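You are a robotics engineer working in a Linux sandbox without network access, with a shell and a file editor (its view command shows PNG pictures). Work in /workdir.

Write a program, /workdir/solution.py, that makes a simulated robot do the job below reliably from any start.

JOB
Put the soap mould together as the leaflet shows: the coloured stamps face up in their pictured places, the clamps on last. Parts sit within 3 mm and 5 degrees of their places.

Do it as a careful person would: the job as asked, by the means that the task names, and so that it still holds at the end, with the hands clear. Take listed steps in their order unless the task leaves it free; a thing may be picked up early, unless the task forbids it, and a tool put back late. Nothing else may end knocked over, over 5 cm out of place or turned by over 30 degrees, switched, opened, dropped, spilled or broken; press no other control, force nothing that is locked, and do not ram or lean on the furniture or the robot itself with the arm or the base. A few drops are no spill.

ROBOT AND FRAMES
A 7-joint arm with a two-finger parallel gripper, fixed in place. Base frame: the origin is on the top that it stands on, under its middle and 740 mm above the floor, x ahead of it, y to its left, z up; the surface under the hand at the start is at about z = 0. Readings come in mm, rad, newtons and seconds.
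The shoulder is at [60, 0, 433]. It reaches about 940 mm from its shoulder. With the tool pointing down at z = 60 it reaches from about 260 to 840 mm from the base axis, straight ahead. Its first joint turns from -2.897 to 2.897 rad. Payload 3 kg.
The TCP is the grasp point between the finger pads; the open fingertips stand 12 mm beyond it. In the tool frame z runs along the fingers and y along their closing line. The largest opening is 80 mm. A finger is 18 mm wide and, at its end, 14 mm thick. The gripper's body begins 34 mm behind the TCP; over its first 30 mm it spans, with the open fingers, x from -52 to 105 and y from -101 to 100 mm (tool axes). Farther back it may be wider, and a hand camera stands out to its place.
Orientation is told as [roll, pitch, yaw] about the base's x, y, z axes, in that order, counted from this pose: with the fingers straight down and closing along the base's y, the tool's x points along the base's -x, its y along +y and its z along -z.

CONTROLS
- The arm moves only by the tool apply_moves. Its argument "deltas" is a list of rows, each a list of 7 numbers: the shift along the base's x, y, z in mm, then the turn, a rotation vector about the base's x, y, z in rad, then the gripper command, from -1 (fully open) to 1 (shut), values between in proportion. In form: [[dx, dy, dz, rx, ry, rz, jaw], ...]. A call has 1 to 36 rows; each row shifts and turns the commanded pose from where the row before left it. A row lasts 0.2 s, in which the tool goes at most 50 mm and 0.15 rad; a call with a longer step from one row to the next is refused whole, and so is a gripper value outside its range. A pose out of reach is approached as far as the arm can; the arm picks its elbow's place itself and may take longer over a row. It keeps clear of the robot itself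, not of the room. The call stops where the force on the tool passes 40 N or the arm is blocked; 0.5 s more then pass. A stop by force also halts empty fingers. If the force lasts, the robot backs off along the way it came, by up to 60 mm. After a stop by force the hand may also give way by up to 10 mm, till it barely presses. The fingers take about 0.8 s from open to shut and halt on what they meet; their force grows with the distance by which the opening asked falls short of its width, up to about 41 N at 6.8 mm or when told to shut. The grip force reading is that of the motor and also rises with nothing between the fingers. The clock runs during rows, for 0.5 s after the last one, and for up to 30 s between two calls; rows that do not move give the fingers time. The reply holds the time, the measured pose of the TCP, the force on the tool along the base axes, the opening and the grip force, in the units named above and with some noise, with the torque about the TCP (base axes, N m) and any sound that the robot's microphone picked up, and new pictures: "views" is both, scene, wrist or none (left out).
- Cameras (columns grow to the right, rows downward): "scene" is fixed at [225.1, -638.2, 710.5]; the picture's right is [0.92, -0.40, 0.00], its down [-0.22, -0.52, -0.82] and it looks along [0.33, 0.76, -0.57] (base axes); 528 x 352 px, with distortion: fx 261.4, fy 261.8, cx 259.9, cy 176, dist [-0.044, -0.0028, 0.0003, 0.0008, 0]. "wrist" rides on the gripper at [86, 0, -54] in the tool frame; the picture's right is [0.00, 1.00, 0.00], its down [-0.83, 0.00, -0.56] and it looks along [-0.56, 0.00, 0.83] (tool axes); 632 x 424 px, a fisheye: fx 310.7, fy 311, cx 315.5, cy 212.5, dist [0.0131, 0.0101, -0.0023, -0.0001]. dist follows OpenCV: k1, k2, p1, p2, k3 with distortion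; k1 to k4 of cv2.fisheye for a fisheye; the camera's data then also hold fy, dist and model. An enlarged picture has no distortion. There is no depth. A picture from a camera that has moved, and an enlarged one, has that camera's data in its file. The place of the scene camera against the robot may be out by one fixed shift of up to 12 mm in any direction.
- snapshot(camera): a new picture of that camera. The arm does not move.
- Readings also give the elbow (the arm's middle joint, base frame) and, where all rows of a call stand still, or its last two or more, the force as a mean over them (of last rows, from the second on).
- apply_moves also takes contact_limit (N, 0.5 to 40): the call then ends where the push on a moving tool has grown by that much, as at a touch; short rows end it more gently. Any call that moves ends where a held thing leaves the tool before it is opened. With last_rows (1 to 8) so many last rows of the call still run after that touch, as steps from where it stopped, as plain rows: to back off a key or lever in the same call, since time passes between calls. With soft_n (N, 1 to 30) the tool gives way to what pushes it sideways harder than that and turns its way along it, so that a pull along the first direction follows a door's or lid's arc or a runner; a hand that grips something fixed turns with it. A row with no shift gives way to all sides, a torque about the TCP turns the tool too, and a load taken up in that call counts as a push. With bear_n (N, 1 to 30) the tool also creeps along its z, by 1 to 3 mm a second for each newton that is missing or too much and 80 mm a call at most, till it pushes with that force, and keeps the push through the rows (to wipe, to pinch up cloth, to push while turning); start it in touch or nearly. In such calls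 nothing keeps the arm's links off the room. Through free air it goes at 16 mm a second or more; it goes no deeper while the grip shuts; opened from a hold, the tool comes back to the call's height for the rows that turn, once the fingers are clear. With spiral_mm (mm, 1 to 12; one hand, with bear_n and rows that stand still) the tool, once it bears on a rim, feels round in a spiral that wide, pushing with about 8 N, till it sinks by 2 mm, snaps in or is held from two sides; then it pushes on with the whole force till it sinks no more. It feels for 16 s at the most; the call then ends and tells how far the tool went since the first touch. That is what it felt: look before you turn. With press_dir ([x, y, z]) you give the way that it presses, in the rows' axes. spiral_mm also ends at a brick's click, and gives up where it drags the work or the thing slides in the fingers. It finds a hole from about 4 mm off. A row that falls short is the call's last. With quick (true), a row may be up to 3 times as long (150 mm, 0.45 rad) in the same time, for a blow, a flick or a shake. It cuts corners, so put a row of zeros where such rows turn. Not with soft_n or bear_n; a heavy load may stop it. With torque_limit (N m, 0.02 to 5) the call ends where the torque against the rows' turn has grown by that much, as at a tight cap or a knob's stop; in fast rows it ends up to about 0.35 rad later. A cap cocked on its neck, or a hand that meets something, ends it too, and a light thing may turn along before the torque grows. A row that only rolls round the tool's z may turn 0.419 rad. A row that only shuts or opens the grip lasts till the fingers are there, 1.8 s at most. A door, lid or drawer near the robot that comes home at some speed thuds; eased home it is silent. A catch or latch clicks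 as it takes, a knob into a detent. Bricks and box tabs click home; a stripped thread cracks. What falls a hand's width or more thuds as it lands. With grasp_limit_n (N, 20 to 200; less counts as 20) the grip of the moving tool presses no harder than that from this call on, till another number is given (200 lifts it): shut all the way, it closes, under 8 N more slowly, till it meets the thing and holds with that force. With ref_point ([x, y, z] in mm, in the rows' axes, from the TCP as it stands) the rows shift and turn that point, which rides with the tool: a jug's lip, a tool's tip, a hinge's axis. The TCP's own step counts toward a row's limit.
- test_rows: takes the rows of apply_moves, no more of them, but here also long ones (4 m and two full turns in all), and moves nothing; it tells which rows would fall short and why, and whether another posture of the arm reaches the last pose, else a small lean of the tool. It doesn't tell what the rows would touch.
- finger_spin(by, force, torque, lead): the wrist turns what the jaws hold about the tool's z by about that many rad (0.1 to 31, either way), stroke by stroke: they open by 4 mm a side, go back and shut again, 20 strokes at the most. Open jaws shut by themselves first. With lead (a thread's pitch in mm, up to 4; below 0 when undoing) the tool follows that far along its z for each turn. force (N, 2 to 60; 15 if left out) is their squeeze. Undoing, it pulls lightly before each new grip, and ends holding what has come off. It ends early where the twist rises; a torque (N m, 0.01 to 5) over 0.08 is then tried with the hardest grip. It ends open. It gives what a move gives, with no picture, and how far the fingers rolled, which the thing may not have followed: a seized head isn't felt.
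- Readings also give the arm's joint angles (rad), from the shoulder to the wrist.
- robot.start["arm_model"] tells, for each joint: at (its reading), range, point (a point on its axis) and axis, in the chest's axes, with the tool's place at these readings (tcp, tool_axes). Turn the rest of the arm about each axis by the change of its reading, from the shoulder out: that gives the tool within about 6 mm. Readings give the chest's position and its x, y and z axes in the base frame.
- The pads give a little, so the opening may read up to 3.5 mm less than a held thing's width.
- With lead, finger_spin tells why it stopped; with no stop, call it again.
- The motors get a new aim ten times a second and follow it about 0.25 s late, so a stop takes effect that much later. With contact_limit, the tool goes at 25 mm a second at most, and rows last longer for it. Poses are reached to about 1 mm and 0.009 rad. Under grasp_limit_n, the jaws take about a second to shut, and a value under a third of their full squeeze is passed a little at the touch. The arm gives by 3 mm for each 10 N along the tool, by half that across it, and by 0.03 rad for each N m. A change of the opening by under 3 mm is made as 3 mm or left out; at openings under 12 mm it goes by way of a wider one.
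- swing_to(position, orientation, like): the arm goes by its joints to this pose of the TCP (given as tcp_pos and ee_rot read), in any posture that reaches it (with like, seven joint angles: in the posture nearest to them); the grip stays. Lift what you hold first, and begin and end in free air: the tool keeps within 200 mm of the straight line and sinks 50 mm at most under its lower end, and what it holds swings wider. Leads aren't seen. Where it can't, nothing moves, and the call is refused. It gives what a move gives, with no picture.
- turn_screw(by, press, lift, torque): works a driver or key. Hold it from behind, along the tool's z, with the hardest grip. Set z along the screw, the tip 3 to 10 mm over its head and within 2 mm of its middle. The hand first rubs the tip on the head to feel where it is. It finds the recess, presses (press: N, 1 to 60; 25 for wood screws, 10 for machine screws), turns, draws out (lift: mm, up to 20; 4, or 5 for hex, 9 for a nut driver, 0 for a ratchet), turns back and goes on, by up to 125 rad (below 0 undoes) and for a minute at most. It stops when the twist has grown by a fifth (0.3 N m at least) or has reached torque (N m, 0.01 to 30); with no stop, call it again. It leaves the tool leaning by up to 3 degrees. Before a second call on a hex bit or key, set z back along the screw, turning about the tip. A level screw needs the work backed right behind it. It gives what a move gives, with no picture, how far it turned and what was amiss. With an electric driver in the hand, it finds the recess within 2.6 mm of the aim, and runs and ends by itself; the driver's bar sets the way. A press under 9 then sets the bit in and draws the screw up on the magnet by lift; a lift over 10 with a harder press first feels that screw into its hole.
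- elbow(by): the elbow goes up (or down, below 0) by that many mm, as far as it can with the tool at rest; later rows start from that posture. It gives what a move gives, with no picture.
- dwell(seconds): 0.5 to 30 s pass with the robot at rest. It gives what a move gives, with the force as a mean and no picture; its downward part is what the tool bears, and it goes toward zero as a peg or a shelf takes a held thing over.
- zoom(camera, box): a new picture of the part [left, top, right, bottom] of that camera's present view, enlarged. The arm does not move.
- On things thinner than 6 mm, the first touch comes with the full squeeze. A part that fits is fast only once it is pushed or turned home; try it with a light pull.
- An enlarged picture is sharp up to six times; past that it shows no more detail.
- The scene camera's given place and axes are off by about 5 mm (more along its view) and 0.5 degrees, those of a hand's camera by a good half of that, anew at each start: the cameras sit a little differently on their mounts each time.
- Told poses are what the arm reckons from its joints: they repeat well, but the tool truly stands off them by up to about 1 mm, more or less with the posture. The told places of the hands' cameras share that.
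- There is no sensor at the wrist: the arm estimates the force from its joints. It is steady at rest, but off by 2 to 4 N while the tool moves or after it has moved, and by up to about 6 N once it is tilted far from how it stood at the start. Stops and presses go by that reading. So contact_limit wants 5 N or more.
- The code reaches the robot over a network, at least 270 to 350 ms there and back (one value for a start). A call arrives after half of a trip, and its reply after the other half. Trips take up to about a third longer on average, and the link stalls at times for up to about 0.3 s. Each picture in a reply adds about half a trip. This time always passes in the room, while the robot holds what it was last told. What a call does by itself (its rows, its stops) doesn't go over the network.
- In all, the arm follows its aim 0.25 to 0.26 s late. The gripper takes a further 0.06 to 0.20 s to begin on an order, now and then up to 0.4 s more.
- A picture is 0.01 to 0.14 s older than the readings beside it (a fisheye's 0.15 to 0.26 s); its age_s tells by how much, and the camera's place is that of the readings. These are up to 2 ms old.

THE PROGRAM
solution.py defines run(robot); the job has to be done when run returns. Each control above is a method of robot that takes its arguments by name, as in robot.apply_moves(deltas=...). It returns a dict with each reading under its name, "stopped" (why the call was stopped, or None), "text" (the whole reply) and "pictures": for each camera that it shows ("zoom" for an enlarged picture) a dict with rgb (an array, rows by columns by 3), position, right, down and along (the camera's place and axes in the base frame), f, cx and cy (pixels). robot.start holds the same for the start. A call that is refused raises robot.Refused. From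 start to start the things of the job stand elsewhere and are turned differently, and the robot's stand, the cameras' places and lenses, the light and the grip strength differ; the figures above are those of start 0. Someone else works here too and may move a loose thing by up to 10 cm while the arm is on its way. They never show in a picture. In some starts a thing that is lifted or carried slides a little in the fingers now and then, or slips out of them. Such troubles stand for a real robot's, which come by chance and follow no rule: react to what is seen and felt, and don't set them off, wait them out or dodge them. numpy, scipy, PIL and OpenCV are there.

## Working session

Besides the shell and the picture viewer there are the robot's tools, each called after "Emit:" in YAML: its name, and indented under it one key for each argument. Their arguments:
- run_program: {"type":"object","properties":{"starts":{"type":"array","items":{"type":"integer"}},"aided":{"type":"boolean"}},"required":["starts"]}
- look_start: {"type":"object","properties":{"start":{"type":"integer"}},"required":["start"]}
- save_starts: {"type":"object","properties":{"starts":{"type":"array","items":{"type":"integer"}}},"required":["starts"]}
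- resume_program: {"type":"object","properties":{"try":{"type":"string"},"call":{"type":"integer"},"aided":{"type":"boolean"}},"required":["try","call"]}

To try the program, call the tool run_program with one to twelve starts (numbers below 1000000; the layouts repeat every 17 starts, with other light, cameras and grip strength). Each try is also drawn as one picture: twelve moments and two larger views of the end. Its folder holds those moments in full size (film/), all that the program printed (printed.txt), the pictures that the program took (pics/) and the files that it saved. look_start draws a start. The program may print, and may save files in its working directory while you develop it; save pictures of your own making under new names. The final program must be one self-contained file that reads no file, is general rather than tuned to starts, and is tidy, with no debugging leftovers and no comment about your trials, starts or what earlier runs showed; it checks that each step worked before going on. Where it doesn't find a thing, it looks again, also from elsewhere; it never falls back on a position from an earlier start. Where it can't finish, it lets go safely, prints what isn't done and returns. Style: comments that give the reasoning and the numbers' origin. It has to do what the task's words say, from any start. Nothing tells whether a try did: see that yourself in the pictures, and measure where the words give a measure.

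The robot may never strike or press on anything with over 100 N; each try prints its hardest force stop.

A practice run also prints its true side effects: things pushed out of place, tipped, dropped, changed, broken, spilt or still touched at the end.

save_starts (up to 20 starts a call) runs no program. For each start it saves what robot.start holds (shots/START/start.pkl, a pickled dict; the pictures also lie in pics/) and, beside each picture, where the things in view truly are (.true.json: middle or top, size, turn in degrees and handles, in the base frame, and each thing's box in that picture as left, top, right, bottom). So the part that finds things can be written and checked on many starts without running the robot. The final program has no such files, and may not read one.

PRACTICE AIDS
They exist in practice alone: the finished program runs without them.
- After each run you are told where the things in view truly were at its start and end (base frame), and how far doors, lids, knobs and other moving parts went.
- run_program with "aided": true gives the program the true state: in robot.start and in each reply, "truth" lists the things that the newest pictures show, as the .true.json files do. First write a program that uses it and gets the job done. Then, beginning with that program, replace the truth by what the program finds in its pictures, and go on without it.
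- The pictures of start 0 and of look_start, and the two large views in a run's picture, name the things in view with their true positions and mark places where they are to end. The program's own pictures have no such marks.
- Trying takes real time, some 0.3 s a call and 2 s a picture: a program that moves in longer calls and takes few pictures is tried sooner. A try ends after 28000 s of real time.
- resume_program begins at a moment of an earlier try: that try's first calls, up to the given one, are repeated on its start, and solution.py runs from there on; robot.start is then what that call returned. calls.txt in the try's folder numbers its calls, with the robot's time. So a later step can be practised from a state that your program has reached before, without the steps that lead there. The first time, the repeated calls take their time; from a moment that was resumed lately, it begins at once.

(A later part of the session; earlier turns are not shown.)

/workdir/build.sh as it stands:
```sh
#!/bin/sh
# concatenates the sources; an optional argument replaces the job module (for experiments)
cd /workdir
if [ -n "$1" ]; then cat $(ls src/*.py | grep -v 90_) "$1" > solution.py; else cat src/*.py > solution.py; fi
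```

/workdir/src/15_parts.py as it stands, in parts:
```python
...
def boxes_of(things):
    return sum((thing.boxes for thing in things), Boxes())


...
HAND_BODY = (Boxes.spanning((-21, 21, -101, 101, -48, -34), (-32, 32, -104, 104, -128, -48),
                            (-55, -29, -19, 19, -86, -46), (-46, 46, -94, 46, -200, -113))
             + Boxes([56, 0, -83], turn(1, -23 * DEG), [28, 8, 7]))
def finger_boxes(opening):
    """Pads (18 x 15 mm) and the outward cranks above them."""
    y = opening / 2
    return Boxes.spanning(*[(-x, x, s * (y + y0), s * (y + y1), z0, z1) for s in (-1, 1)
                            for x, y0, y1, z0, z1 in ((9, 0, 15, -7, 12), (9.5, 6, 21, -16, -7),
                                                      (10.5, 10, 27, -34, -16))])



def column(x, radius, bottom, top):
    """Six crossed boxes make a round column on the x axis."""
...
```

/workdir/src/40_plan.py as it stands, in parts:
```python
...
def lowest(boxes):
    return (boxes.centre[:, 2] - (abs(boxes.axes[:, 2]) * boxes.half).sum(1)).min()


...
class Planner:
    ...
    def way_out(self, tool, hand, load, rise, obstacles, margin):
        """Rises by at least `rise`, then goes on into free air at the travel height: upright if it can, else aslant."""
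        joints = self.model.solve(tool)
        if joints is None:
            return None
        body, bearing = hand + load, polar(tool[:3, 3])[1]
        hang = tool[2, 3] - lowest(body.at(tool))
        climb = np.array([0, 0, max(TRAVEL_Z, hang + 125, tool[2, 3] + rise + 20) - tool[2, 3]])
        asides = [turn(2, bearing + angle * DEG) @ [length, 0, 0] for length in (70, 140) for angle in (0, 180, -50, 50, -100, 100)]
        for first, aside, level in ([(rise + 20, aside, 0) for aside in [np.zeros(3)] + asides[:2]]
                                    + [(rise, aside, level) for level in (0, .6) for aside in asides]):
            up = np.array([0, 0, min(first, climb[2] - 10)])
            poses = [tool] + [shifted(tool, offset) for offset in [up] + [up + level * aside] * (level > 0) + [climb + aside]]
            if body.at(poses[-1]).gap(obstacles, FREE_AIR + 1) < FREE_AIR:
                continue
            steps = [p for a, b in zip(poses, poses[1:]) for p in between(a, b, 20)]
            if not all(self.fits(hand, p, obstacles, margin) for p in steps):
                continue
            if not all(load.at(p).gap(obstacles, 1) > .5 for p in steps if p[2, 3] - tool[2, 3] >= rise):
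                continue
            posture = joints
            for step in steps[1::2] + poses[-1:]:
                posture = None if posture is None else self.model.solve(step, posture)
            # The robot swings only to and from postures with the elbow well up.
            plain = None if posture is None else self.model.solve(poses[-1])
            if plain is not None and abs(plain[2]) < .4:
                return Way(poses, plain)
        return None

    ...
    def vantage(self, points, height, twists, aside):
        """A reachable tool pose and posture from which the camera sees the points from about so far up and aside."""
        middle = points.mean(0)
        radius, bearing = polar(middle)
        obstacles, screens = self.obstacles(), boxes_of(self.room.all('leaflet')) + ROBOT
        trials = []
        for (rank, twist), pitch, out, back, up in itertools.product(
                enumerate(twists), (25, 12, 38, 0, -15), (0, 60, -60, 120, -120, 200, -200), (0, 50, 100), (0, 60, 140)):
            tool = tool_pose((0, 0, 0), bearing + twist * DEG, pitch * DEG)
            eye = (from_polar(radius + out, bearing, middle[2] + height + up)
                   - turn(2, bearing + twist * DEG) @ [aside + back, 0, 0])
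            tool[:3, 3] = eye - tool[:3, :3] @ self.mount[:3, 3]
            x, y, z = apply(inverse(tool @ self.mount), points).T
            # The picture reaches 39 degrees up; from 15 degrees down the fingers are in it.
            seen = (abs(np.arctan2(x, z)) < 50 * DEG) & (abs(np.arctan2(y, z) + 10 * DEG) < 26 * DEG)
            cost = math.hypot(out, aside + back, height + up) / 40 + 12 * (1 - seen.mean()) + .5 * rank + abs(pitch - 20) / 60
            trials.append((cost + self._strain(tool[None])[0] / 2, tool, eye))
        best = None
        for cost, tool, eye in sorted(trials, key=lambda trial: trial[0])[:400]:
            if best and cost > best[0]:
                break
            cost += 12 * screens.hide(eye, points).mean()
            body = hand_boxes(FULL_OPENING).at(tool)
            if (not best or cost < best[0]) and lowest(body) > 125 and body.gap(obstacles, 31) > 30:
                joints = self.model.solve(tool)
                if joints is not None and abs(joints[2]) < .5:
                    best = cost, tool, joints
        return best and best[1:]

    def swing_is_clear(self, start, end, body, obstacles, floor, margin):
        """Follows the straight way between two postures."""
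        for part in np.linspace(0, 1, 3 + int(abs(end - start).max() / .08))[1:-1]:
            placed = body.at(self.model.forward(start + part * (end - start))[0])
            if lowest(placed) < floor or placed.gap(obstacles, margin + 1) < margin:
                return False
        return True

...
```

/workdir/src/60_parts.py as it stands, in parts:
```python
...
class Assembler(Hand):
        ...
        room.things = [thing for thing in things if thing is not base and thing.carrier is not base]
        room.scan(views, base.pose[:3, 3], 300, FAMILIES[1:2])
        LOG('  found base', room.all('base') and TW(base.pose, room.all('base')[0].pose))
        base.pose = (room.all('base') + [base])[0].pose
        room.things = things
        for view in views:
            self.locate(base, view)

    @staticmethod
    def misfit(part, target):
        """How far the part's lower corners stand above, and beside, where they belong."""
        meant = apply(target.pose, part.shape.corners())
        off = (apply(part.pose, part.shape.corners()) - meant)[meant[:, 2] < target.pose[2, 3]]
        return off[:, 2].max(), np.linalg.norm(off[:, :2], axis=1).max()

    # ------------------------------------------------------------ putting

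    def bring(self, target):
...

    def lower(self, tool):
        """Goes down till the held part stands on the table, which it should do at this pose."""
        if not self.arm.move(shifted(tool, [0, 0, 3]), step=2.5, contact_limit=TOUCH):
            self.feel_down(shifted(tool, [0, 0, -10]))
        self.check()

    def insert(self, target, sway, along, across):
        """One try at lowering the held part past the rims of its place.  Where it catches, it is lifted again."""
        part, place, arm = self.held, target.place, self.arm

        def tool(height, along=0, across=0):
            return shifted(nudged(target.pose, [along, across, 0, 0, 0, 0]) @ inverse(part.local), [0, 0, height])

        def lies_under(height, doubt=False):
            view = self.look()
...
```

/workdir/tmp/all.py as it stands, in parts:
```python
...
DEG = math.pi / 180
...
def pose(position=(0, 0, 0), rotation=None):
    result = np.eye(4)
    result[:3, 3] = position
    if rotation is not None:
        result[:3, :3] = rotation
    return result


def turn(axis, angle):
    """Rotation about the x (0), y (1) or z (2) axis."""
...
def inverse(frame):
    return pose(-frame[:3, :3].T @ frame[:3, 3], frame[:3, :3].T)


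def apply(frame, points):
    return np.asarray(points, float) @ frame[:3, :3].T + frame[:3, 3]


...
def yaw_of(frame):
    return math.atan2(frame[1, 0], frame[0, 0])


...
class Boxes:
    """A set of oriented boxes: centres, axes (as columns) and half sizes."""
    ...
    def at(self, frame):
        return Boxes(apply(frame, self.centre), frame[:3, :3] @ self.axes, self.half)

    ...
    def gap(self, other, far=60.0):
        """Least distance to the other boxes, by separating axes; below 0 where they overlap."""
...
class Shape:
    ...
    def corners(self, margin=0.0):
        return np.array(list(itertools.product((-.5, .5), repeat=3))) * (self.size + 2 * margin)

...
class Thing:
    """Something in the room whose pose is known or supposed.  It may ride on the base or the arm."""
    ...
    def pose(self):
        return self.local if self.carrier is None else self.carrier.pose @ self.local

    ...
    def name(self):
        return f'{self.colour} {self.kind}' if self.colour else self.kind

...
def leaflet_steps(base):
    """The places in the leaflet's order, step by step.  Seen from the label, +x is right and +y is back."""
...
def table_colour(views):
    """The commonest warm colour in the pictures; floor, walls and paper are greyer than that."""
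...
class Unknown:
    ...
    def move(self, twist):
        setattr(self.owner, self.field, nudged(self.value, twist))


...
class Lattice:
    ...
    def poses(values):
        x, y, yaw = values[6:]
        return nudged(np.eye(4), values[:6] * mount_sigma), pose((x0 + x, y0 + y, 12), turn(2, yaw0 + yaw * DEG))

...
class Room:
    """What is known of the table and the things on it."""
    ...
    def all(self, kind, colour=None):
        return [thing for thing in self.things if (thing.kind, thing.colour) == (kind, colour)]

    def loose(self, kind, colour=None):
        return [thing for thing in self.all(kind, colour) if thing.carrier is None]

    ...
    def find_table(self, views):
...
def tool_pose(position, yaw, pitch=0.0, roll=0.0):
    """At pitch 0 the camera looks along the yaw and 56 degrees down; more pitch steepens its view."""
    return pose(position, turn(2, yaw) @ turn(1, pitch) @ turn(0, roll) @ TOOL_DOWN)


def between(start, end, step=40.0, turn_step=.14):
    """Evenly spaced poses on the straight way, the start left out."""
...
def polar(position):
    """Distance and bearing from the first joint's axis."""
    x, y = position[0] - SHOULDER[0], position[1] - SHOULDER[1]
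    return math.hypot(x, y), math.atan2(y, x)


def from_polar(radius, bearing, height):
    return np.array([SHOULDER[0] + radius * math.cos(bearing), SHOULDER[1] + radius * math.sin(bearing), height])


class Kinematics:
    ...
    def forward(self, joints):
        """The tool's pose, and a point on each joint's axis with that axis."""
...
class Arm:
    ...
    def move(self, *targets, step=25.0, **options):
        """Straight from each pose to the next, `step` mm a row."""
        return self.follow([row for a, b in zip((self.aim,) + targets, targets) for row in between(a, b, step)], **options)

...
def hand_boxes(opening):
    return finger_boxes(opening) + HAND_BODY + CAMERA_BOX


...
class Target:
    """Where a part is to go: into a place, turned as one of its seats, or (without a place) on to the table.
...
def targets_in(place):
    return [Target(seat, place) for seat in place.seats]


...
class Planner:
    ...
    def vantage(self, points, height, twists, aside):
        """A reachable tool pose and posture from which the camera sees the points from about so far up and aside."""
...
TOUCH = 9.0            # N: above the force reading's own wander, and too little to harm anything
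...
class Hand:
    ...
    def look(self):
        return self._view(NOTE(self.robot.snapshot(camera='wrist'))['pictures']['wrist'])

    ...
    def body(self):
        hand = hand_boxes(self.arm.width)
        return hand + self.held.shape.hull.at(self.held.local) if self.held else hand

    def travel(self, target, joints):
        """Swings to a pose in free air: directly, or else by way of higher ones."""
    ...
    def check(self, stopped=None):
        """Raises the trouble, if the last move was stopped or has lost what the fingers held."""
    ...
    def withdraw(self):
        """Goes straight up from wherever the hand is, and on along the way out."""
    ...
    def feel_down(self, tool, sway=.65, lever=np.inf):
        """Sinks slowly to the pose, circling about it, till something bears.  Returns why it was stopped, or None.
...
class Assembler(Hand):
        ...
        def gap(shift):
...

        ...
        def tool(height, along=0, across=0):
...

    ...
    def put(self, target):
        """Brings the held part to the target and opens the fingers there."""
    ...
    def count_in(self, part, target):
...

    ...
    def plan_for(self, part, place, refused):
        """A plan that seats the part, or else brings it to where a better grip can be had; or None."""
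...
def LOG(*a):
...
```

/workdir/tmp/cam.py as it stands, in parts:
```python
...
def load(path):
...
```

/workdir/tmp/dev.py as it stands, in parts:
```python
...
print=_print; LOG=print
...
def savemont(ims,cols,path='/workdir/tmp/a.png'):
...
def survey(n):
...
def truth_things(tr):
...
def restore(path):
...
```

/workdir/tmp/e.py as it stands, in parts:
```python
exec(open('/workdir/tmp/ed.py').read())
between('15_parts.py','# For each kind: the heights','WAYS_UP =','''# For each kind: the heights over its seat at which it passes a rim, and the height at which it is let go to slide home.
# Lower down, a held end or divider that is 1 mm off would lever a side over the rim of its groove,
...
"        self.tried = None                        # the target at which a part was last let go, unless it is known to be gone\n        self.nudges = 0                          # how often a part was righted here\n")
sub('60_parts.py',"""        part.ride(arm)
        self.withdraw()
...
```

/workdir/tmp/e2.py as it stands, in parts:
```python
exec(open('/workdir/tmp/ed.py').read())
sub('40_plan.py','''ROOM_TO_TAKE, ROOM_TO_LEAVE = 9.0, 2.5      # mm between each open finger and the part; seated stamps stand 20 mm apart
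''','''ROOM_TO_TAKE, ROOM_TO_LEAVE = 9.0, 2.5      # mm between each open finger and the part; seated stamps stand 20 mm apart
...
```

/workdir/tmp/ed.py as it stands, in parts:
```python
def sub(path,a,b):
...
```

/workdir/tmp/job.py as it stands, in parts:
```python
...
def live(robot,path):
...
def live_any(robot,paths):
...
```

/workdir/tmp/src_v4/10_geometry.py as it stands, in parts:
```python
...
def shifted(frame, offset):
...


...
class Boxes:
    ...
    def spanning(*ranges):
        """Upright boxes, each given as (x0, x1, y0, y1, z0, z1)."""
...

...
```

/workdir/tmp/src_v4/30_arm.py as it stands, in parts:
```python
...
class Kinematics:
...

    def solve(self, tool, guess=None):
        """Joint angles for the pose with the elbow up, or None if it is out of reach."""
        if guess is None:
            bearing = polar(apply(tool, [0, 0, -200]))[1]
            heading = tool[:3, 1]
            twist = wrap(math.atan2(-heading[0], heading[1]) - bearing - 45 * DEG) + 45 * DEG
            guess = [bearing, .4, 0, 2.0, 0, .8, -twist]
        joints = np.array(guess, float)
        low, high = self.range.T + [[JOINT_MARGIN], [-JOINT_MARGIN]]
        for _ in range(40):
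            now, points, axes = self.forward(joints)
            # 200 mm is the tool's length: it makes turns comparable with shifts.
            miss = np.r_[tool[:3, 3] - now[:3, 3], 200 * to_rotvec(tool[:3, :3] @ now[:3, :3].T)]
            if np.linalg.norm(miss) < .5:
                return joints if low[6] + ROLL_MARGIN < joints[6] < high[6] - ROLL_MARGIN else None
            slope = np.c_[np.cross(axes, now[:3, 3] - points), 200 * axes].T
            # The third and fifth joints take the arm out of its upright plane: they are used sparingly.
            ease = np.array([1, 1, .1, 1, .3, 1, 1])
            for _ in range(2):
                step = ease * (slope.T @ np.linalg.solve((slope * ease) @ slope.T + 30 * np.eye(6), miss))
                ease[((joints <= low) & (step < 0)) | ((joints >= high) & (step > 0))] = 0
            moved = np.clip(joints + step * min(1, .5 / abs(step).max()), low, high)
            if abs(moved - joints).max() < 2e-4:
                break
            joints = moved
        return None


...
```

View /workdir/tmp/a.png

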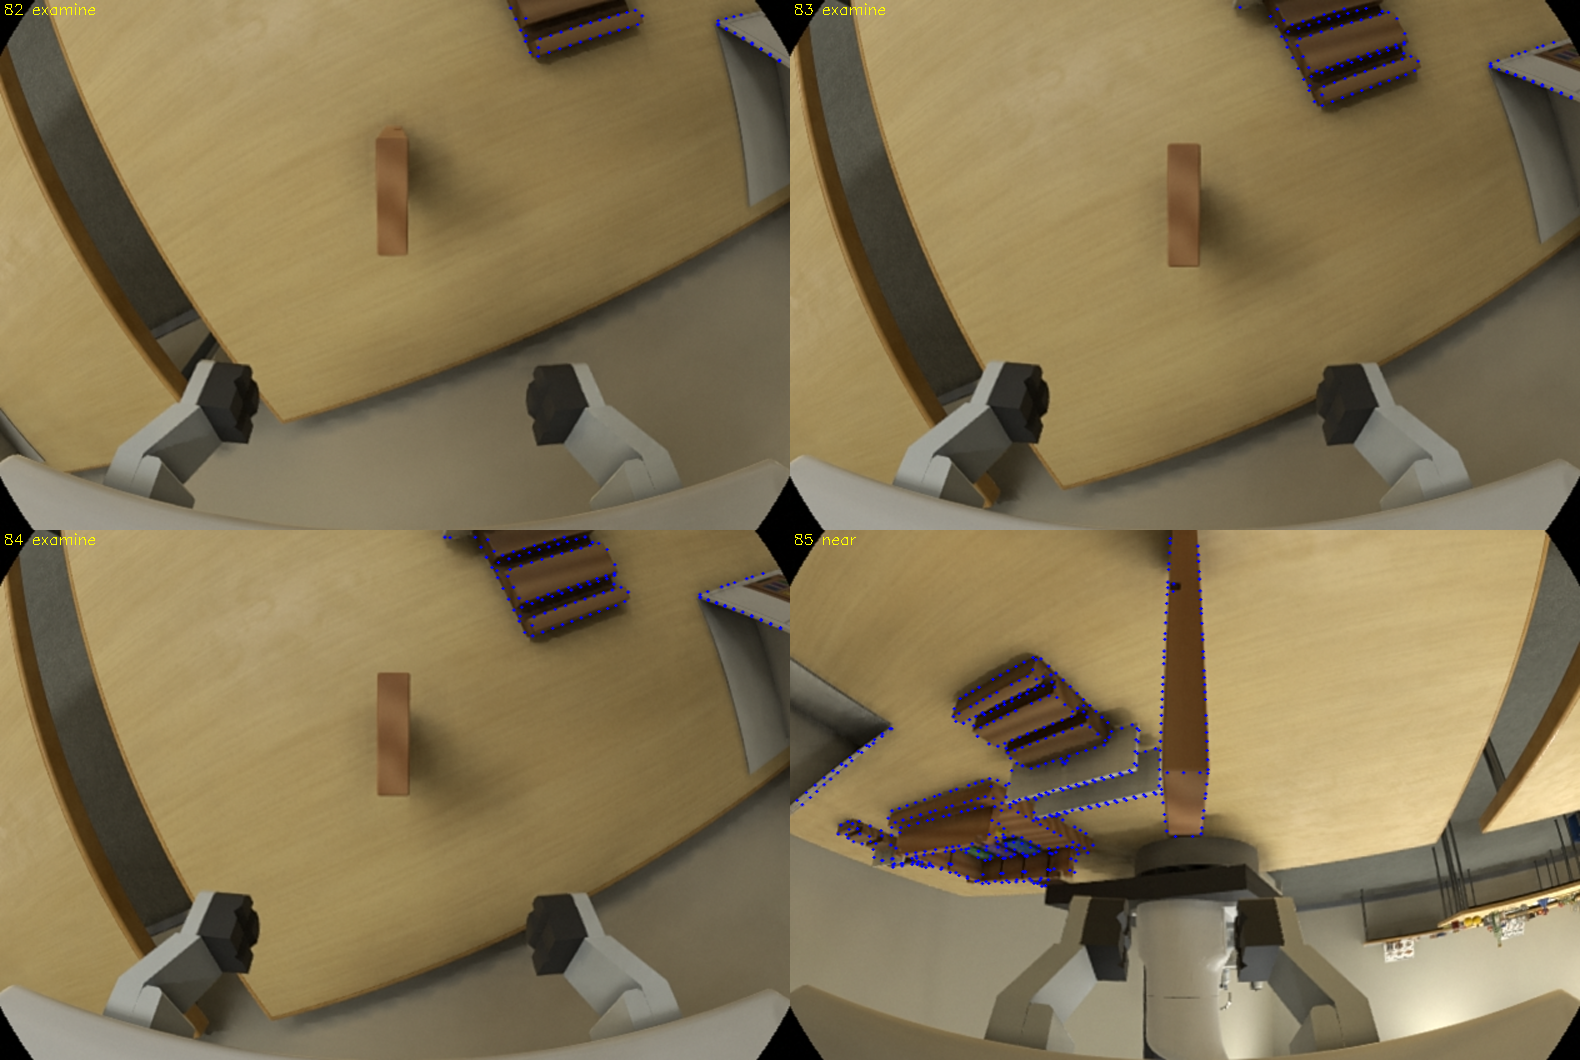

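```bash
cd /workdir && cat > tmp/t4.py <<'E'
exec(open('/workdir/tmp/dev.py').read())
a,v=restore('runs/036_start122/d85')
part=min(a.room.loose('end'),key=lambda t:np.linalg.norm(t.pose[:2,3]-[522,-215]))
place=[p for p in a.places if not p.part][0]; place.eased=False
ref=[]
for stop in ([534.9,-222.3,132.2],[534.1,-221.1,154.8]):
    plan=a.plan_for(part,place,ref); ref.append(plan.grip)
    print(plan.grip.tool[:3,3],[p[:3,3] for p in plan.fetch.poses],plan.fetch.joints)
    T=plan.fetch.poses[0].copy(); print(T[:3,:3]); T[:3,3]=stop
    H=hand_boxes(plan.opening).at(T)
    print([round(float(Boxes(H.centre[k],H.axes[k],H.half[k]).gap(part.hull,60)),1) for k in range(len(H.centre))])
    print(apply(inverse(T),apply(part.pose,part.shape.corners())))
E
python3 tmp/t4.py; sed -n 284,292p runs/036_start122/calls.txt;  sed -n 435,446p runs/036_start122/calls.txt
```

```text
[-3.86  0.   17.98] [array([ 538.65, -223.12,   83.57]), array([ 538.65, -223.12,  128.57]), array([ 475.21, -193.55,  207.93])] [-0.43  0.6  -0.    1.83 -0.    1.58 -0.  ]
[[-0.58  0.42 -0.69]
 [ 0.27  0.91  0.32]
 [ 0.77 -0.   -0.64]]
[9.9, 15.9, 19.9, 8.1, 14.1, 18.1, 10.3, 24.3, 45.2, 60.0, 60.0, 60.0]
[[  44.28   -5.1    11.54]
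 [  14.71   -5.1   -23.7 ]
 [  44.28    6.9    11.54]
 [  14.71    6.9   -23.7 ]
 [ -76.76   -5.1   113.1 ]
 [-106.32   -5.1    77.86]
 [ -76.76    6.9   113.1 ]
 [-106.32    6.9    77.86]]
[-23.86   0.    17.98] [array([ 538.64, -223.08,  103.57]), array([ 538.64, -223.08,  148.57]), array([ 475.19, -193.51,  227.93])] [-0.43  0.57 -0.    1.83 -0.    1.61 -0.  ]
[[-0.58  0.42 -0.69]
 [ 0.27  0.91  0.32]
 [ 0.77 -0.   -0.64]]
[9.2, 15.2, 19.2, 8.8, 14.8, 18.8, 23.9, 37.9, 44.0, 60.0, 60.0, 60.0]
[[  26.2    -5.82   25.15]
 [  -3.37   -5.82  -10.09]
 [  26.2     6.18   25.15]
 [  -3.37    6.18  -10.09]
 [ -94.84   -5.82  126.71]
 [-124.41   -5.82   91.47]
 [ -94.84    6.18  126.71]
 [-124.41    6.18   91.47]]
284 585.0 s apply_moves
285 587.1 s swing_to
286 587.5 s snapshot
287 590.6 s apply_moves
288 594.5 s apply_moves
289 599.1 s apply_moves
290 600.5 s apply_moves
291 602.4 s apply_moves
292 604.3 s apply_moves
435 880.9 s snapshot
436 891.7 s swing_to
437 894.3 s apply_moves
438 896.2 s apply_moves
439 898.2 s apply_moves
440 899.9 s swing_to
441 900.3 s snapshot
442 904.3 s swing_to
443 904.6 s snapshot
444 915.4 s swing_to
445 918.3 s apply_moves
446 920.0 s apply_moves
```

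```bash
cd /workdir && cat tmp/live.py > tmp/job.py; cat >> tmp/job.py <<'E'
def run(robot):
    a=live_any(robot,['036_start122/d49','036_start122/d82'])
    note=a.arm._note
    def n2(r): note(r); LOG('  R',np.array(r['tcp_pos']),np.array(r['ft_force']),r['width'],(r['stopped'] or '')[:200])
    a.arm._note=n2
    if a.held:
        part=a.held
        spot=Target(pose([417.8,-299.7,5.5],turn(2,yaw_of(part.pose))))
        a.put(spot); a.withdraw()
    else:
        s=pickle.load(open('/workdir/runs/036_start122/d85.pkl','rb'))
        part=Thing('end',min((t[2] for t in s['things'] if t[0]=='end'),key=lambda p:np.linalg.norm(p[:2,3]-[522,-215]))); a.room.things.append(part)
        place=[p for p in a.places if not p.part][0]
        plan=a.plan_for(part,place,[]); a.arm.opening=plan.opening
        a.travel(plan.fetch.poses[-1],plan.fetch.joints)
        for q in between(plan.fetch.poses[-1],plan.fetch.poses[1],26):
            st=a.arm.move(q,step=14); LOG(q[:3,3]); a.look()
            if st: LOG(a.arm.reply['text']); break
        robot.zoom(camera='scene',box=[270,90,420,240])
E
./build.sh tmp/job.py && python3 -c "import solution"
```

```text
(no output)
```

Emit:
resume_program:
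  try: "036_start122"
  call: 435

```text
start 122: the program crashed; ended at 881 s after 0 calls; force stops 1, the hardest at 41 N; side effects: none; picture: runs/039_start122/film.png
truly, at the start (base frame, mm): pink soap stamp middle [257.0, -184.0, 6.0], turned -4.0 degrees; orange soap stamp middle [175.0, 43.0, 6.0], turned 176.0 degrees; yellow soap stamp middle [177.0, -99.0, 6.0], turned 85.0 degrees; green soap stamp middle [371.0, -175.0, 6.0], turned -42.0 degrees; purple soap stamp middle [581.0, 15.0, 6.0], turned 99.0 degrees; blue soap stamp middle [270.0, -64.0, 6.0], turned -78.0 degrees; dark mould clamp middle [-6.0, 369.0, 14.0], turned -1.0 degrees; dark mould clamp middle [248.0, 567.0, 20.0], turned -90.0 degrees; long divider middle [296.0, 567.0, 29.0], turned -90.0 degrees; mould side middle [344.0, 566.0, 33.0], turned -90.0 degrees; mould side middle [392.0, 566.0, 33.0], turned 90.0 degrees; short divider middle [350.0, -35.0, 29.0], turned -90.0 degrees; short divider middle [392.0, -35.0, 29.0], turned -90.0 degrees; mould end middle [454.0, 236.0, 23.0], turned -69.0 degrees; mould end middle [549.0, -125.0, 6.0], turned -2.0 degrees; soap mould base middle [235.0, 250.0, 12.0], turned -90.0 degrees
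truly, at the end (base frame, mm): pink soap stamp middle [313.0, 302.0, 26.0], turned 88.0 degrees; orange soap stamp middle [311.0, 246.0, 26.0], turned -92.0 degrees; yellow soap stamp middle [309.0, 190.0, 26.0], turned -92.0 degrees; green soap stamp middle [237.0, 305.0, 26.0], turned -92.0 degrees; purple soap stamp middle [235.0, 249.0, 26.0], turned -92.0 degrees; blue soap stamp middle [233.0, 193.0, 26.0], turned 88.0 degrees; dark mould clamp middle [-6.0, 369.0, 14.0], turned -1.0 degrees; dark mould clamp middle [248.0, 567.0, 20.0], turned -91.0 degrees; long divider middle [297.0, 567.0, 29.0], turned -91.0 degrees; mould side middle [193.0, 251.0, 43.0], turned -92.0 degrees; mould side middle [353.0, 245.0, 43.0], turned 88.0 degrees; short divider middle [350.0, -35.0, 29.0], turned -90.0 degrees; short divider middle [392.0, -35.0, 29.0], turned -90.0 degrees; mould end middle [276.0, 336.0, 47.0], turned 178.0 degrees; mould end middle [523.0, -216.0, 79.0], turned 65.0 degrees; slotted rest middle [413.0, -35.0, 10.0], turned -90.0 degrees
Traceback (most recent call last):
  File "solution.py", line 2435, in run
    a=live_any(robot,['036_start122/d49','036_start122/d82'])
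  File "solution.py", line 2429, in live_any
    return live(robot,min(paths,key=lambda p:np.linalg.norm(pickle.load(open('/workdir/runs/'+p+'.pkl','rb'))['pose'][:3,3]-robot.start['tcp_pos'])))
  File "solution.py", line 2418, in live
    T=a.room.things=[Thing(k,p,c) for k,c,p,_ in s['things']]; k=T.index(a.room.all('base')[0]); a.base.pose=T[k].pose; T[k]=a.base
                                                                         ~~~~~~~~~~~~~~~~~~^^^
IndexError: list index out of range
```

Emit:
resume_program:
  try: "036_start122"
  call: 286

```text
start 122: the program ran to its end; ended at 605 s after 8 calls; force stops 0; side effects: none; picture: runs/040_start122/film.png
truly, at the start (base frame, mm): pink soap stamp middle [257.0, -184.0, 6.0], turned -4.0 degrees; orange soap stamp middle [175.0, 43.0, 6.0], turned 176.0 degrees; yellow soap stamp middle [177.0, -99.0, 6.0], turned 85.0 degrees; green soap stamp middle [371.0, -175.0, 6.0], turned -42.0 degrees; purple soap stamp middle [581.0, 15.0, 6.0], turned 99.0 degrees; blue soap stamp middle [270.0, -64.0, 6.0], turned -78.0 degrees; dark mould clamp middle [-6.0, 369.0, 14.0], turned -1.0 degrees; dark mould clamp middle [248.0, 567.0, 20.0], turned -90.0 degrees; long divider middle [296.0, 567.0, 29.0], turned -90.0 degrees; mould side middle [344.0, 566.0, 33.0], turned -90.0 degrees; mould side middle [392.0, 566.0, 33.0], turned 90.0 degrees; short divider middle [350.0, -35.0, 29.0], turned -90.0 degrees; short divider middle [392.0, -35.0, 29.0], turned -90.0 degrees; mould end middle [454.0, 236.0, 23.0], turned -69.0 degrees; mould end middle [549.0, -125.0, 6.0], turned -2.0 degrees; soap mould base middle [235.0, 250.0, 12.0], turned -90.0 degrees
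truly, at the end (base frame, mm): green soap stamp middle [237.0, 305.0, 26.0], turned -92.0 degrees; purple soap stamp middle [235.0, 249.0, 26.0], turned -92.0 degrees; blue soap stamp middle [418.0, -300.0, 6.0], turned -130.0 degrees; dark mould clamp middle [-6.0, 369.0, 14.0], turned -1.0 degrees; dark mould clamp middle [248.0, 567.0, 20.0], turned -90.0 degrees; long divider middle [296.0, 567.0, 29.0], turned -90.0 degrees; mould side middle [344.0, 566.0, 33.0], turned -90.0 degrees; short divider middle [350.0, -35.0, 29.0], turned -90.0 degrees; short divider middle [392.0, -35.0, 29.0], turned -90.0 degrees; mould end middle [16.0, 508.0, 23.0], turned -175.0 degrees; mould end middle [549.0, -125.0, 6.0], turned -2.0 degrees; slotted rest middle [413.0, -35.0, 10.0], turned -90.0 degrees
```

```bash
cd /workdir; cut -c1-200 runs/040_start122/log.txt; python3 - <<'E'
s=open('/workdir/tmp/live.py').read()
s=s.replace("""for k,c,p,_ in s['things']]; k=T.index(a.room.all('base')[0]);""","""for k,c,p,_ in s['things']]
    if not a.room.all('base'):
        head,n=path.rsplit('/d',1)
        for e in range(int(n),0,-1):
            b=[t for t in pickle.load(open(f'/workdir/runs/{head}/d{e}.pkl','rb'))['things'] if t[0]=='base']
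            if b: T.append(Thing('base',b[0][2])); break
    k=T.index(a.room.all('base')[0]);""")
open('/workdir/tmp/live.py','w').write(s)
j=open('/workdir/tmp/job.py').read(); open('/workdir/tmp/job.py','w').write(s+j[j.index('def run(robot)'):])
E
./build.sh tmp/job.py && python3 -c "import solution"
```

```text
  R [ 418.9 -300.3  175.3] [-1.8 -0.8 -0.3] 35.2 
[d1]  held 0.86 [-0.1 -0.4 -0.1 -0.2 -0.6  0.1]
    true-est [-267.3   85.6 -156.4] tilt 0 est 0.8
  R [ 418.3 -300.2   53.9] [-0.5 -0.9  0.5] 35.2 
  R [ 418.1 -300.3   17.1] [-0.7 -0.4  0.9] 35.2 
  R [ 418.4 -300.1   14.5] [-0.7  0.8  1.1] 35.2 stopped in row 10: the force on the tool changed by as much as was asked; the commanded pose now lies on the row's line, as far along as the tool got
  R [ 418.4 -300.1   14.4] [-0.9  0.7  0.8] 40.8 
  R [ 418.3 -299.8   54.2] [-1.8  0.   0.3] 40.8 
  R [ 418.  -300.   174.5] [-1.1 -0.5  0.5] 40.8 
```

Emit:
resume_program:
  try: "036_start122"
  call: 435

```text
start 122: the program ran to its end; ended at 903 s after 12 calls; force stops 0; side effects: none; picture: runs/041_start122/film.png
truly, at the start (base frame, mm): pink soap stamp middle [257.0, -184.0, 6.0], turned -4.0 degrees; orange soap stamp middle [175.0, 43.0, 6.0], turned 176.0 degrees; yellow soap stamp middle [177.0, -99.0, 6.0], turned 85.0 degrees; green soap stamp middle [371.0, -175.0, 6.0], turned -42.0 degrees; purple soap stamp middle [581.0, 15.0, 6.0], turned 99.0 degrees; blue soap stamp middle [270.0, -64.0, 6.0], turned -78.0 degrees; dark mould clamp middle [-6.0, 369.0, 14.0], turned -1.0 degrees; dark mould clamp middle [248.0, 567.0, 20.0], turned -90.0 degrees; long divider middle [296.0, 567.0, 29.0], turned -90.0 degrees; mould side middle [344.0, 566.0, 33.0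], turned -90.0 degrees; mould side middle [392.0, 566.0, 33.0], turned 90.0 degrees; short divider middle [350.0, -35.0, 29.0], turned -90.0 degrees; short divider middle [392.0, -35.0, 29.0], turned -90.0 degrees; mould end middle [454.0, 236.0, 23.0], turned -69.0 degrees; mould end middle [549.0, -125.0, 6.0], turned -2.0 degrees; soap mould base middle [235.0, 250.0, 12.0], turned -90.0 degrees
truly, at the end (base frame, mm): pink soap stamp middle [313.0, 302.0, 26.0], turned 88.0 degrees; orange soap stamp middle [311.0, 246.0, 26.0], turned -92.0 degrees; yellow soap stamp middle [309.0, 190.0, 26.0], turned -92.0 degrees; green soap stamp middle [237.0, 305.0, 26.0], turned -92.0 degrees; purple soap stamp middle [235.0, 249.0, 26.0], turned -92.0 degrees; blue soap stamp middle [233.0, 193.0, 26.0], turned 88.0 degrees; dark mould clamp middle [-6.0, 369.0, 14.0], turned -1.0 degrees; dark mould clamp middle [248.0, 567.0, 20.0], turned -91.0 degrees; long divider middle [297.0, 567.0, 29.0], turned -91.0 degrees; mould side middle [193.0, 251.0, 43.0], turned -92.0 degrees; mould side middle [353.0, 245.0, 43.0], turned 88.0 degrees; short divider middle [350.0, -35.0, 29.0], turned -90.0 degrees; short divider middle [392.0, -35.0, 29.0], turned -90.0 degrees; mould end middle [276.0, 336.0, 47.0], turned 178.0 degrees; mould end middle [523.0, -216.0, 79.0], turned 65.0 degrees; slotted rest middle [413.0, -35.0, 10.0], turned -90.0 degrees
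```

```bash
cd /workdir && cut -c1-700 runs/041_start122/log.txt; ls runs/041_start122/pics | tail -14; grep -a -n "41 N" -r runs/036_start122/*.txt | cut -c1-260
```

```text
  R [ 475.  -193.6  208. ] [-1.6 -1.   2.6] 80.0 
  R [ 487.9 -199.2  191.8] [-1.7 -1.2  2.4] 30.0 
[ 487.9 -199.5  192.1]
  R [ 500.  -205.2  176. ] [ 0.1 -1.1  2.4] 30.0 
[ 500.6 -205.4  176.2]
  R [ 513.2 -211.3  160.9] [-1.8 -1.   2.4] 30.0 
[ 513.3 -211.3  160.3]
  R [ 526.  -217.8  145. ] [-0.6 -1.9  1.5] 30.0 
[ 526.  -217.2  144.4]
  STOP stopped in row 2: the arm was blocked (hand on something outside); the commanded pose is n [ 522.  -222.4  133.4]
  R [ 522.  -222.4  133.4] [-0.6 -2.5  2.9] 30.0 stopped in row 2: the arm was blocked (hand on something outside); the commanded pose is now the measured one
[ 538.7 -223.1  128.6]
t: 901.3
tcp_pos: [522.0, -222.4, 133.4]
ee_rot: [0.004, 0.874, -0.431]
ft_force: [-0.6, -2.5, 2.9]
wrist_torque: [0.32, 0.06, -0.57]
width: 30.0
gripper_force: 0.1
joint angles: [-0.442, 0.895, -0.005, 1.518, -0.005, 1.6, -0.012]
elbow: [330.2, -127.9, 566.0]
joints allow a turn about the tool's z of: [2.618, -4.189]
the wrist leant on something, up to 53 N
chest position: [0.0, -0.0, 433.2]
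chest axes: [[1.0, 0.0, 0.0], [0.0, 1.0, 0.0], [0.0, 0.0, 1.0]]
stops so far: 2, the hardest at 41 N
stopped in row 2: the arm was blocked (hand on something outside); the commanded pose is now the measured one
486_wrist.json
486_wrist.png
489_wrist.json
489_wrist.png
491_wrist.json
491_wrist.png
493_wrist.json
493_wrist.png
495_wrist.json
495_wrist.png
497_wrist.json
497_wrist.png
498_zoom.json
498_zoom.png
runs/036_start122/log.txt:135:  STOP stopped in row 2: the force on the tool passed its limit at 41 N (the readings are from af [ 418.5 -300.    13.4]
```

View /workdir/runs/041_start122/pics/498_zoom.png

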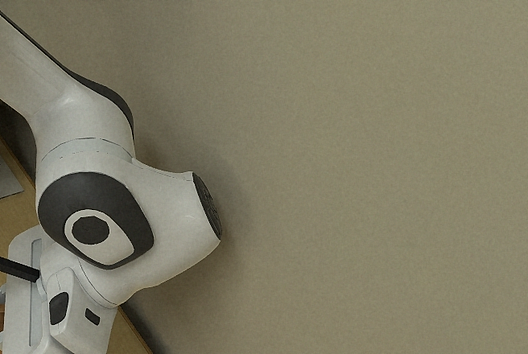

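```bash
cd /workdir && ls runs/041_start122/film | tail -4; python3 - <<'E'
exec(open('/workdir/tmp/dev.py').read())
a,v=restore('runs/036_start122/d85')
print(a.room.outline, a.room.walls.centre, a.room.walls.half)
T,P,A=a.arm.model.forward(np.array([-0.442, 0.895, -0.005, 1.518, -0.005, 1.6, -0.012]))
print(T[:3,3]); print(P); print(apply(inverse(T),P)); print(a.arm.model.range)
print([(t.kind,t.pose[:3,3]) for t in a.room.things if t.kind=='leaflet'])
E
```

```text
08_903s.png
09_903s.png
10_903s.png
11_903s.png
[[-170. -446.]
 [ 724. -446.]
 [ 724.  946.]
 [-170.  946.]] [[ 831.5  250.   700. ]
 [ 277.  1053.5  700. ]] [[696.   92.5 800. ]
 [447.   92.5 800. ]]
[ 522.71 -223.21  134.44]
[[  60.     -0.01  433.2 ]
 [  60.     -0.01  433.2 ]
 [ 282.85 -105.55  630.89]
 [ 329.31 -127.92  566.51]
 [ 615.24 -265.42  335.01]
 [ 615.24 -265.42  335.01]
 [ 592.06 -255.52  198.84]]
[[ 559.3     8.69  200.71]
 [ 559.3     8.69  200.71]
 [ 551.82    6.95 -115.23]
 [ 469.37    6.05 -113.24]
 [  87.99    0.97 -206.95]
 [  87.99    0.97 -206.95]
 [   0.02   -0.05 -100.  ]]
[[-2.86  2.86]
 [-1.73  1.73]
 [-2.86  2.86]
 [ 0.1   3.04]
 [-2.86  2.86]
 [-0.58  3.12]
 [-3.65  2.08]]
[('leaflet', array([585.42, 325.76, 132.62]))]
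```

```bash
cd /workdir; cp -r src tmp/src_v5; python3 - <<'E'
exec(open('/workdir/tmp/ed.py').read())
sub('15_parts.py','''(-55, -29, -19, 19, -86, -46), (-46, 46, -94, 46, -200, -113))''','''(-55, -29, -19, 19, -86, -46), (-46, 46, -94, 46, -200, -113), (-50, 50, -50, 50, -305, -200))''')
sub('15_parts.py','''(10.5, 10, 27, -34, -16))])



''','''(10.5, 10, 27, -34, -16))])


''')
sub('30_arm.py','''    def solve(self, tool, guess=None):''','''    def forearm(self, joints):
        """A box round the forearm and the wrist, which is forked and 250 mm wide."""
        _, points, axes = self.forward(joints)
        along, across = axes[4] * np.sign(axes[4] @ (points[4] - points[3])), axes[5]
        return Boxes.spanning((-380, 60, -125, 125, -60, 60)).at(pose(points[4], np.c_[along, across, np.cross(along, across)]))

    def solve(self, tool, guess=None):''')
sub('40_plan.py','''    @staticmethod
    def fits(hand''','''    def arm_is_clear(self, joints):
        """Only the leaflet and the walls are tall enough to meet the arm."""
        return self.model.forearm(joints).gap(boxes_of(self.room.all('leaflet')) + self.room.walls, 11) > 10

    @staticmethod
    def fits(hand''')
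sub('40_plan.py','''        joints = self.model.solve(tool)
        if joints is None:
            return None
        body''','''        joints = self.model.solve(tool)
        if joints is None or not self.arm_is_clear(joints):
            return None
        body''')
sub('40_plan.py','''if plain is not None and abs(plain[2]) < .4:''','''if plain is not None and abs(plain[2]) < .4 and self.arm_is_clear(plain):''')
sub('40_plan.py','''if joints is not None and abs(joints[2]) < .5:''','''if joints is not None and abs(joints[2]) < .5 and self.arm_is_clear(joints):''')
sub('40_plan.py','''            placed = body.at(self.model.forward(start + part * (end - start))[0])
            if lowest(placed) < floor or placed.gap(obstacles, margin + 1) < margin:''','''            joints = start + part * (end - start)
            placed = body.at(self.model.forward(joints)[0])
            if lowest(placed) < floor or placed.gap(obstacles, margin + 1) < margin or not self.arm_is_clear(joints):''')
between('60_parts.py','''    def lower(self, tool):''','''    def insert''','''    def lower(self, tool):
        """Goes down till the held part stands on the table, which it should do at this pose.

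        If the fingertips would get there as soon, they stay 3 mm up and the part drops the rest.
        """
        tips = lowest(finger_boxes(self.arm.width).at(tool))
        if not self.arm.move(shifted(tool, [0, 0, 3 - tips * (tips < 2)]), step=2.5, contact_limit=TOUCH) and tips >= 2:
            self.feel_down(shifted(tool, [0, 0, -10]))
        self.check()

''')
E
cat tmp/mc.py | head -40; cat tmp/pl.py | head -30; sed -n 1,200p src/10_geometry.py | grep -n "def \|class "
```

```text
# mc.py seed n : moved stamps; which recovery applies
exec(open('/workdir/tmp/dev.py').read())
exec(open('/workdir/tmp/top.py').read().split("COL=")[1].split("if __name__")[0].join(["COL=",""]))
import types
rng=np.random.default_rng(int(sys.argv[1])); LOG=lambda *a:None
a0,_=restore('runs/034_start120/d37'); ims=[]; tally={}
class Done(Exception): pass
for it in range(int(sys.argv[2])):
    n=17+rng.integers(17); tr=pickle.load(open(sorted(glob.glob(f'/workdir/runs/*_start{n}/survey.pkl'))[0],'rb'))[1]
    a=a0; T=a.room.things=truth_things(tr); a.base=a.room.all('base')[0]; a.places=[p for s in leaflet_steps(a.base) for p in s]; a.room.walls=Boxes(); a.room.outline=Room().outline
    if n==20: a.base.pose=shifted(a.base.pose,[35,0,0])
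    k=rng.integers(6); pl=a.places[k]
    if not a.room.all('stamp',pl.colour): continue
    for p in a.places[:k]:
        for s in a.room.all('stamp',p.colour): s.pose=a.base.pose@p.seats[0]; a.count_in(s,targets_in(p)[0])
    s=a.room.all('stamp',pl.colour)[0]; P=s.pose
    for _ in range(50):
        s.pose=shifted(P,turn(2,rng.uniform(0,7))@[rng.uniform(50,100),0,0])
        if s.hull.gap(boxes_of(a.room.without(s)),40)>35 and s.hull.gap(ROBOT,9)>5: break
    t0=time.time(); hist=[]; extra=[]
    if s.hull.gap(UNDER_PLATE,90)>50 or s.hull.gap(boxes_of(a.room.without(s)),40)<30: tally['easy']=tally.get('easy',0)+1; continue
    a.inspect=lambda p:p
    def pick(plan): a.plan=plan; raise Done
    a.pick=pick; first=s.pose[:2,3].round()
    for step in range(6):
        if a.plan_for(s,pl,[]): hist.append('ok'); break
        try: a.unblock(s)
        except Done:
            p=a.plan; tg=p.target; b=p.part
            if len(tg.stroke):
                hist.append('sweep:'+b.kind); push=tg.stroke[1]-tg.stroke[0]; extra+=[(s.hull,(255,0,0))]+[(b.shape.hull.at(shifted(tg.pose,o)),(255,0,0)) for o in [np.zeros(3)]+tg.stroke]+[(HAND_BODY[1:2].at(shifted(tg.pose@p.grip.tool,tg.stroke[0])),(0,200,200))]
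                s.pose=shifted(s.pose,push-BLADE_GAP*unit(push)); b.pose=a.planner.free_spots(b,UPRIGHT)[0].pose
            else: hist.append('clear:'+b.kind); b.pose=tg.pose
        except Trouble: hist.append('FAIL'); break
    key=' '.join(h.split(':')[0] for h in hist); tally[key]=tally.get(key,0)+1
    if hist!=['ok']:
        print(n%17,pl.colour,first,hist,f'{time.time()-t0:.0f}s',flush=True)
        if hist[-1]=='ok': continue
        im=topview(T,0,-280,.7,400,extra); cv2.putText(im,f'{n%17} {key}',(5,20),0,.6,(0,0,0),1); ims.append(im); savemont(ims[-9:],3,f'/workdir/tmp/mc{sys.argv[1]}.png')
print(tally)
# plans every pick of a layout from the truth: prints direct cost, or how it would be moved first
exec(open('/workdir/tmp/dev.py').read())
for n in map(int,sys.argv[1:]):
    vs,tr,st=survey(n); vs[0].camera.table=table_colour(vs); R=Room(); R.find_table(vs); R.things=truth_things(tr)
    P=Planner(Kinematics(st),R,CT); base=R.all('base')[0]; out=[]; t0=time.time()
    for place in [p for s in leaflet_steps() for p in s]:
        T=[Target(base.pose@s,place) for s in place.poses]; parts=R.loose(place.kind,place.colour)
        if not parts: out.append(place.name+' ABSENT'); continue
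        plans=[P.plan(p,T) for p in parts]; k=int(np.argmin([p.cost if p else 99 for p in plans])); part,plan=parts[k],plans[k]
        if not plan:
            q=P.plan(part,P.free_spots(part,UPRIGHT)); e=q or P.plan(part,P.free_spots(part,ON_END))
            out.append(f'{place.name} '+(f'via table {q.cost:.0f}' if q else f'via end {e.cost:.0f}' if e else 'NOPICK'))
            part.pose=P.free_spots(part,UPRIGHT)[0].pose
            if not any(setattr(part,'pose',s.pose) or P.plan(part,T) for s in P.free_spots(part,UPRIGHT)): out[-1]+=' NOSEAT'
        elif plan.grip.cost>(4.5 if place.kind=='stamp' else 3.5): out.append(f'{place.name} {plan.grip.cost:.0f}')
        part.pose=(plan.target.pose if plan else T[0].pose); part.ride(base)
    print(n%17,f'{time.time()-t0:.0f}s',out,flush=True)
3:def pose(position=(0, 0, 0), rotation=None):
11:def turn(axis, angle):
21:def from_rotvec(vector):
25:def to_rotvec(rotation):
29:def inverse(frame):
33:def apply(frame, points):
37:def shifted(frame, offset):
41:def nudged(frame, twist):
46:def twist_between(start, end):
51:def yaw_of(frame):
55:def wrap(angle):
59:def unit(vectors):
63:class Boxes:
66:    def __init__(self, centre=(), axes=(), half=()):
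72:    def spanning(*ranges):
78:    def __add__(self, other):
82:    def __len__(self):
85:    def __getitem__(self, chosen):
88:    def at(self, frame):
91:    def grown(self, margin):
94:    def cast(self, eye, rays):
107:    def hide(self, eye, points):
111:    def gap(self, other, far=60.0):
129:class Shape:
136:    def __init__(self, size, cuts=(), rounding=0.0, marks=()):
150:    def _find_edges(self, planes, solid, marks):
176:    def _merge_cells(self, planes, solid):
191:    def corners(self, margin=0.0):
195:    def openings(self):
```

```bash
cd /workdir && cat > tmp/pl.py <<'E'
# plans every step of a layout from the truth
exec(open('/workdir/tmp/dev.py').read())
LOG=lambda *a:None
a,_=restore('runs/034_start120/d37')
for n in map(int,sys.argv[1:]):
    vs,tr,st=survey(n); vs[0].camera.table=table_colour(vs); R=a.room=a.planner.room=Room(); R.find_table(vs); R.things=truth_things(tr)
    a.base=R.all('base')[0]; a.places=[p for s in leaflet_steps(a.base) for p in s]; out=[]; t0=time.time(); base=a.base
    if n==20: a.base.pose=shifted(a.base.pose,[35,0,0])
    for radius, pitch, bearings in ((360, 38, (85, 50, 17, -17, -50, -85)), (560, 16, (-60, -25, 10, 45, 78))):
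        for b in bearings:
            tool=tool_pose(from_polar(radius,b*DEG,400),b*DEG,pitch*DEG)
            g=hand_boxes(80).at(tool).gap(R.walls+boxes_of(R.all('leaflet')),40)
            if g<25 or not a.planner.arm_is_clear(a.arm.model.solve(tool)): out.append(f'survey{radius},{b}:{g:.0f}')
    corner=(math.degrees(yaw_of(base.pose)-polar(base.pose[:3,3])[1])+135)%90-90
    for tw in (corner,corner+180):
        v=a.planner.vantage(apply(base.pose,.75*base.shape.corners()+[0,0,20]),240,[tw],80)
        out.append(str(v and apply(inverse(base.pose),(v[0]@a.planner.mount)[:3,3]).round().astype(int)))
    for place in a.places:
        parts=R.loose(place.kind,place.colour)
        if not parts: out.append(place.name+' ABSENT'); continue
        plans=[a.planner.plan(p,targets_in(place)) for p in parts]; part=parts[int(np.argmin([p.cost if p else 99 for p in plans]))]; h=''
        for twists,aside in (((0,180),0),((90,-90),70)):
            if not a.planner.vantage(apply(part.pose,part.shape.corners(12)),220,twists,aside): h+='V'
        for _ in range(4):
            plan=a.plan_for(part,place,[])
            if not plan: h+='NONE'; break
            part.pose=plan.target.pose
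            if plan.target.place is place: h+=f'{plan.grip.cost:.0f}' if h or plan.grip.cost>(4.5 if place.kind=='stamp' else 3.5) else ''; break
            h+='>'; place.eased=part.pose[2,2]>.5
        if h: out.append(f'{place.name.replace(" stamp","")} {h}')
        t=plan.target if plan and plan.target.place is place else targets_in(place)[0]; part.pose=t.pose; a.count_in(part,t)
    print(n%17,f'{time.time()-t0:.0f}s',', '.join(out),flush=True)
E
export OMP_NUM_THREADS=1; (python3 tmp/pl.py 17 18 19 20 21 22 23 24 25 > tmp/o1.txt 2>&1 &) ; python3 tmp/pl.py 26 27 28 29 30 31 32 33 > tmp/o2.txt 2>&1; sleep 45; cat tmp/o1.txt tmp/o2.txt
```

```text
0 5s survey360,-85:-73, survey560,-60:-105, [-132  -47  260], [ 52 137 260], orange >3, green >3, purple >3, clamp >2
1 4s [109 -86 260], [-109   86  260], blue >3, side >1, side >1
2 4s [104 -94 260], [-104   94  260], orange >3, yellow >3
3 11s survey560,10:-11, [ 57 -57 320], [-103   95  260], orange >3, yellow >3, purple >3, end >1, end >>1
4 4s [109 -86 260], [-109   86  260], blue >3, side >1
5 4s [ 57 -57 320], [-100   98  260], purple >3, blue >3, clamp >2
6 5s survey560,10:-11, [110 -83 260], [-110   83  260], yellow >3, green >3, blue >3, end >1, clamp >2
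7 5s survey560,-60:21, [ 92 -92 260], [-107   88  260], orange >3, yellow >3, blue >3
8 10s [-57 -57 320], [ 59 142 260], purple >3, blue >4, end >1
9 6s [109 -85 260], [-109   85  260], orange >3, yellow NONE, blue >3, side >1
10 6s survey560,-60:-7, [-176  -18  260], [103 182 260], orange >3, clamp >2
11 5s survey360,-85:-74, survey560,-60:-109, [-132  -47  260], [ 52 137 260], pink >3, yellow NONE, blue >4
12 20s [106 -90 260], [-106   90  260], blue >3
13 4s survey560,-60:17, [114 -73 260], [-114   73  260], pink >3, side >1, side >1, long divider >1, clamp >2
14 5s survey360,-85:-68, survey560,-60:-103, [-132  -47  260], [ 52 137 260], orange >3, blue >4
15 6s survey360,-85:-70, survey560,-60:-103, [-132  -47  260], [ 52 137 260], orange >3, yellow >3, end >1
16 4s [105 -92 260], [-105   92  260], orange >3
```

```bash
cd /workdir && cat > tmp/t5.py <<'E'
exec(open('/workdir/tmp/dev.py').read())
LOG=lambda *a:None
a,_=restore('runs/034_start120/d37'); ims=[]
for n in range(17,34):
    vs,tr,st=survey(n); vs[0].camera.table=table_colour(vs); R=a.room=a.planner.room=Room(); R.find_table(vs); R.things=truth_things(tr)
    print(n%17,R.outline.min(0).round(),R.outline.max(0).round(),'leaflet',R.all('leaflet')[0].pose[:2,3].round(),round(math.degrees(yaw_of(R.all('leaflet')[0].pose))), 'yellow',[t.pose[:2,3] for t in R.all('stamp','yellow')] if n%17 in(9,11) else '')
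    f=glob.glob(f'shots/{n%17}/pics/*scene.png')+glob.glob(f'shots/{n}/pics/*scene.png')
    if f: im=cv2.resize(cv2.imread(f[0])[...,::-1],None,fx=.6,fy=.6,interpolation=cv2.INTER_AREA); cv2.putText(im,str(n%17),(5,20),0,.7,(255,0,0),2); ims.append(im)
savemont(ims,5)
E
python3 tmp/t5.py
```

```text
0 [-128. -508.] [785. 904.] leaflet [634. 230.] -90 yellow 
1 [-122. -302.] [ 772. 1096.] leaflet [626. 432.] -88 yellow 
2 [-341. -800.] [1291.  832.] leaflet [ 715. -158.] -137 yellow 
3 [-176. -446.] [724. 946.] leaflet [586. 326.] -90 yellow 
4 [-122. -296.] [ 772. 1096.] leaflet [616. 404.] -93 yellow 
5 [-368. -837.] [1262.  797.] leaflet [ 669. -226.] -131 yellow 
6 [-170. -350.] [ 724. 1042.] leaflet [584. 434.] -90 yellow 
7 [-372. -767.] [1256.  863.] leaflet [ 697. -139.] -136 yellow 
8 [-437. -908.] [586. 118.] leaflet [ 603. -283.] -137 yellow 
9 [-335. -731.] [1300.  904.] leaflet [ 726. -110.] -136 yellow [array([ 527., -283.])]
10 [-122. -602.] [772. 796.] leaflet [634. 131.] -90 yellow 
11 [-122. -500.] [778. 898.] leaflet [626. 239.] -90 yellow [array([631., -50.])]
12 [-304. -769.] [1330.  871.] leaflet [ 760. -117.] -130 yellow 
13 [-152. -626.] [1156.  274.] leaflet [ 552. -480.] -178 yellow 
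14 [-122. -506.] [778. 904.] leaflet [625. 293.] -95 yellow 
15 [-124. -509.] [786. 913.] leaflet [639. 234.] -93 yellow 
16 [-122. -398.] [ 784. 1006.] leaflet [644. 320.] -90 yellow 
```

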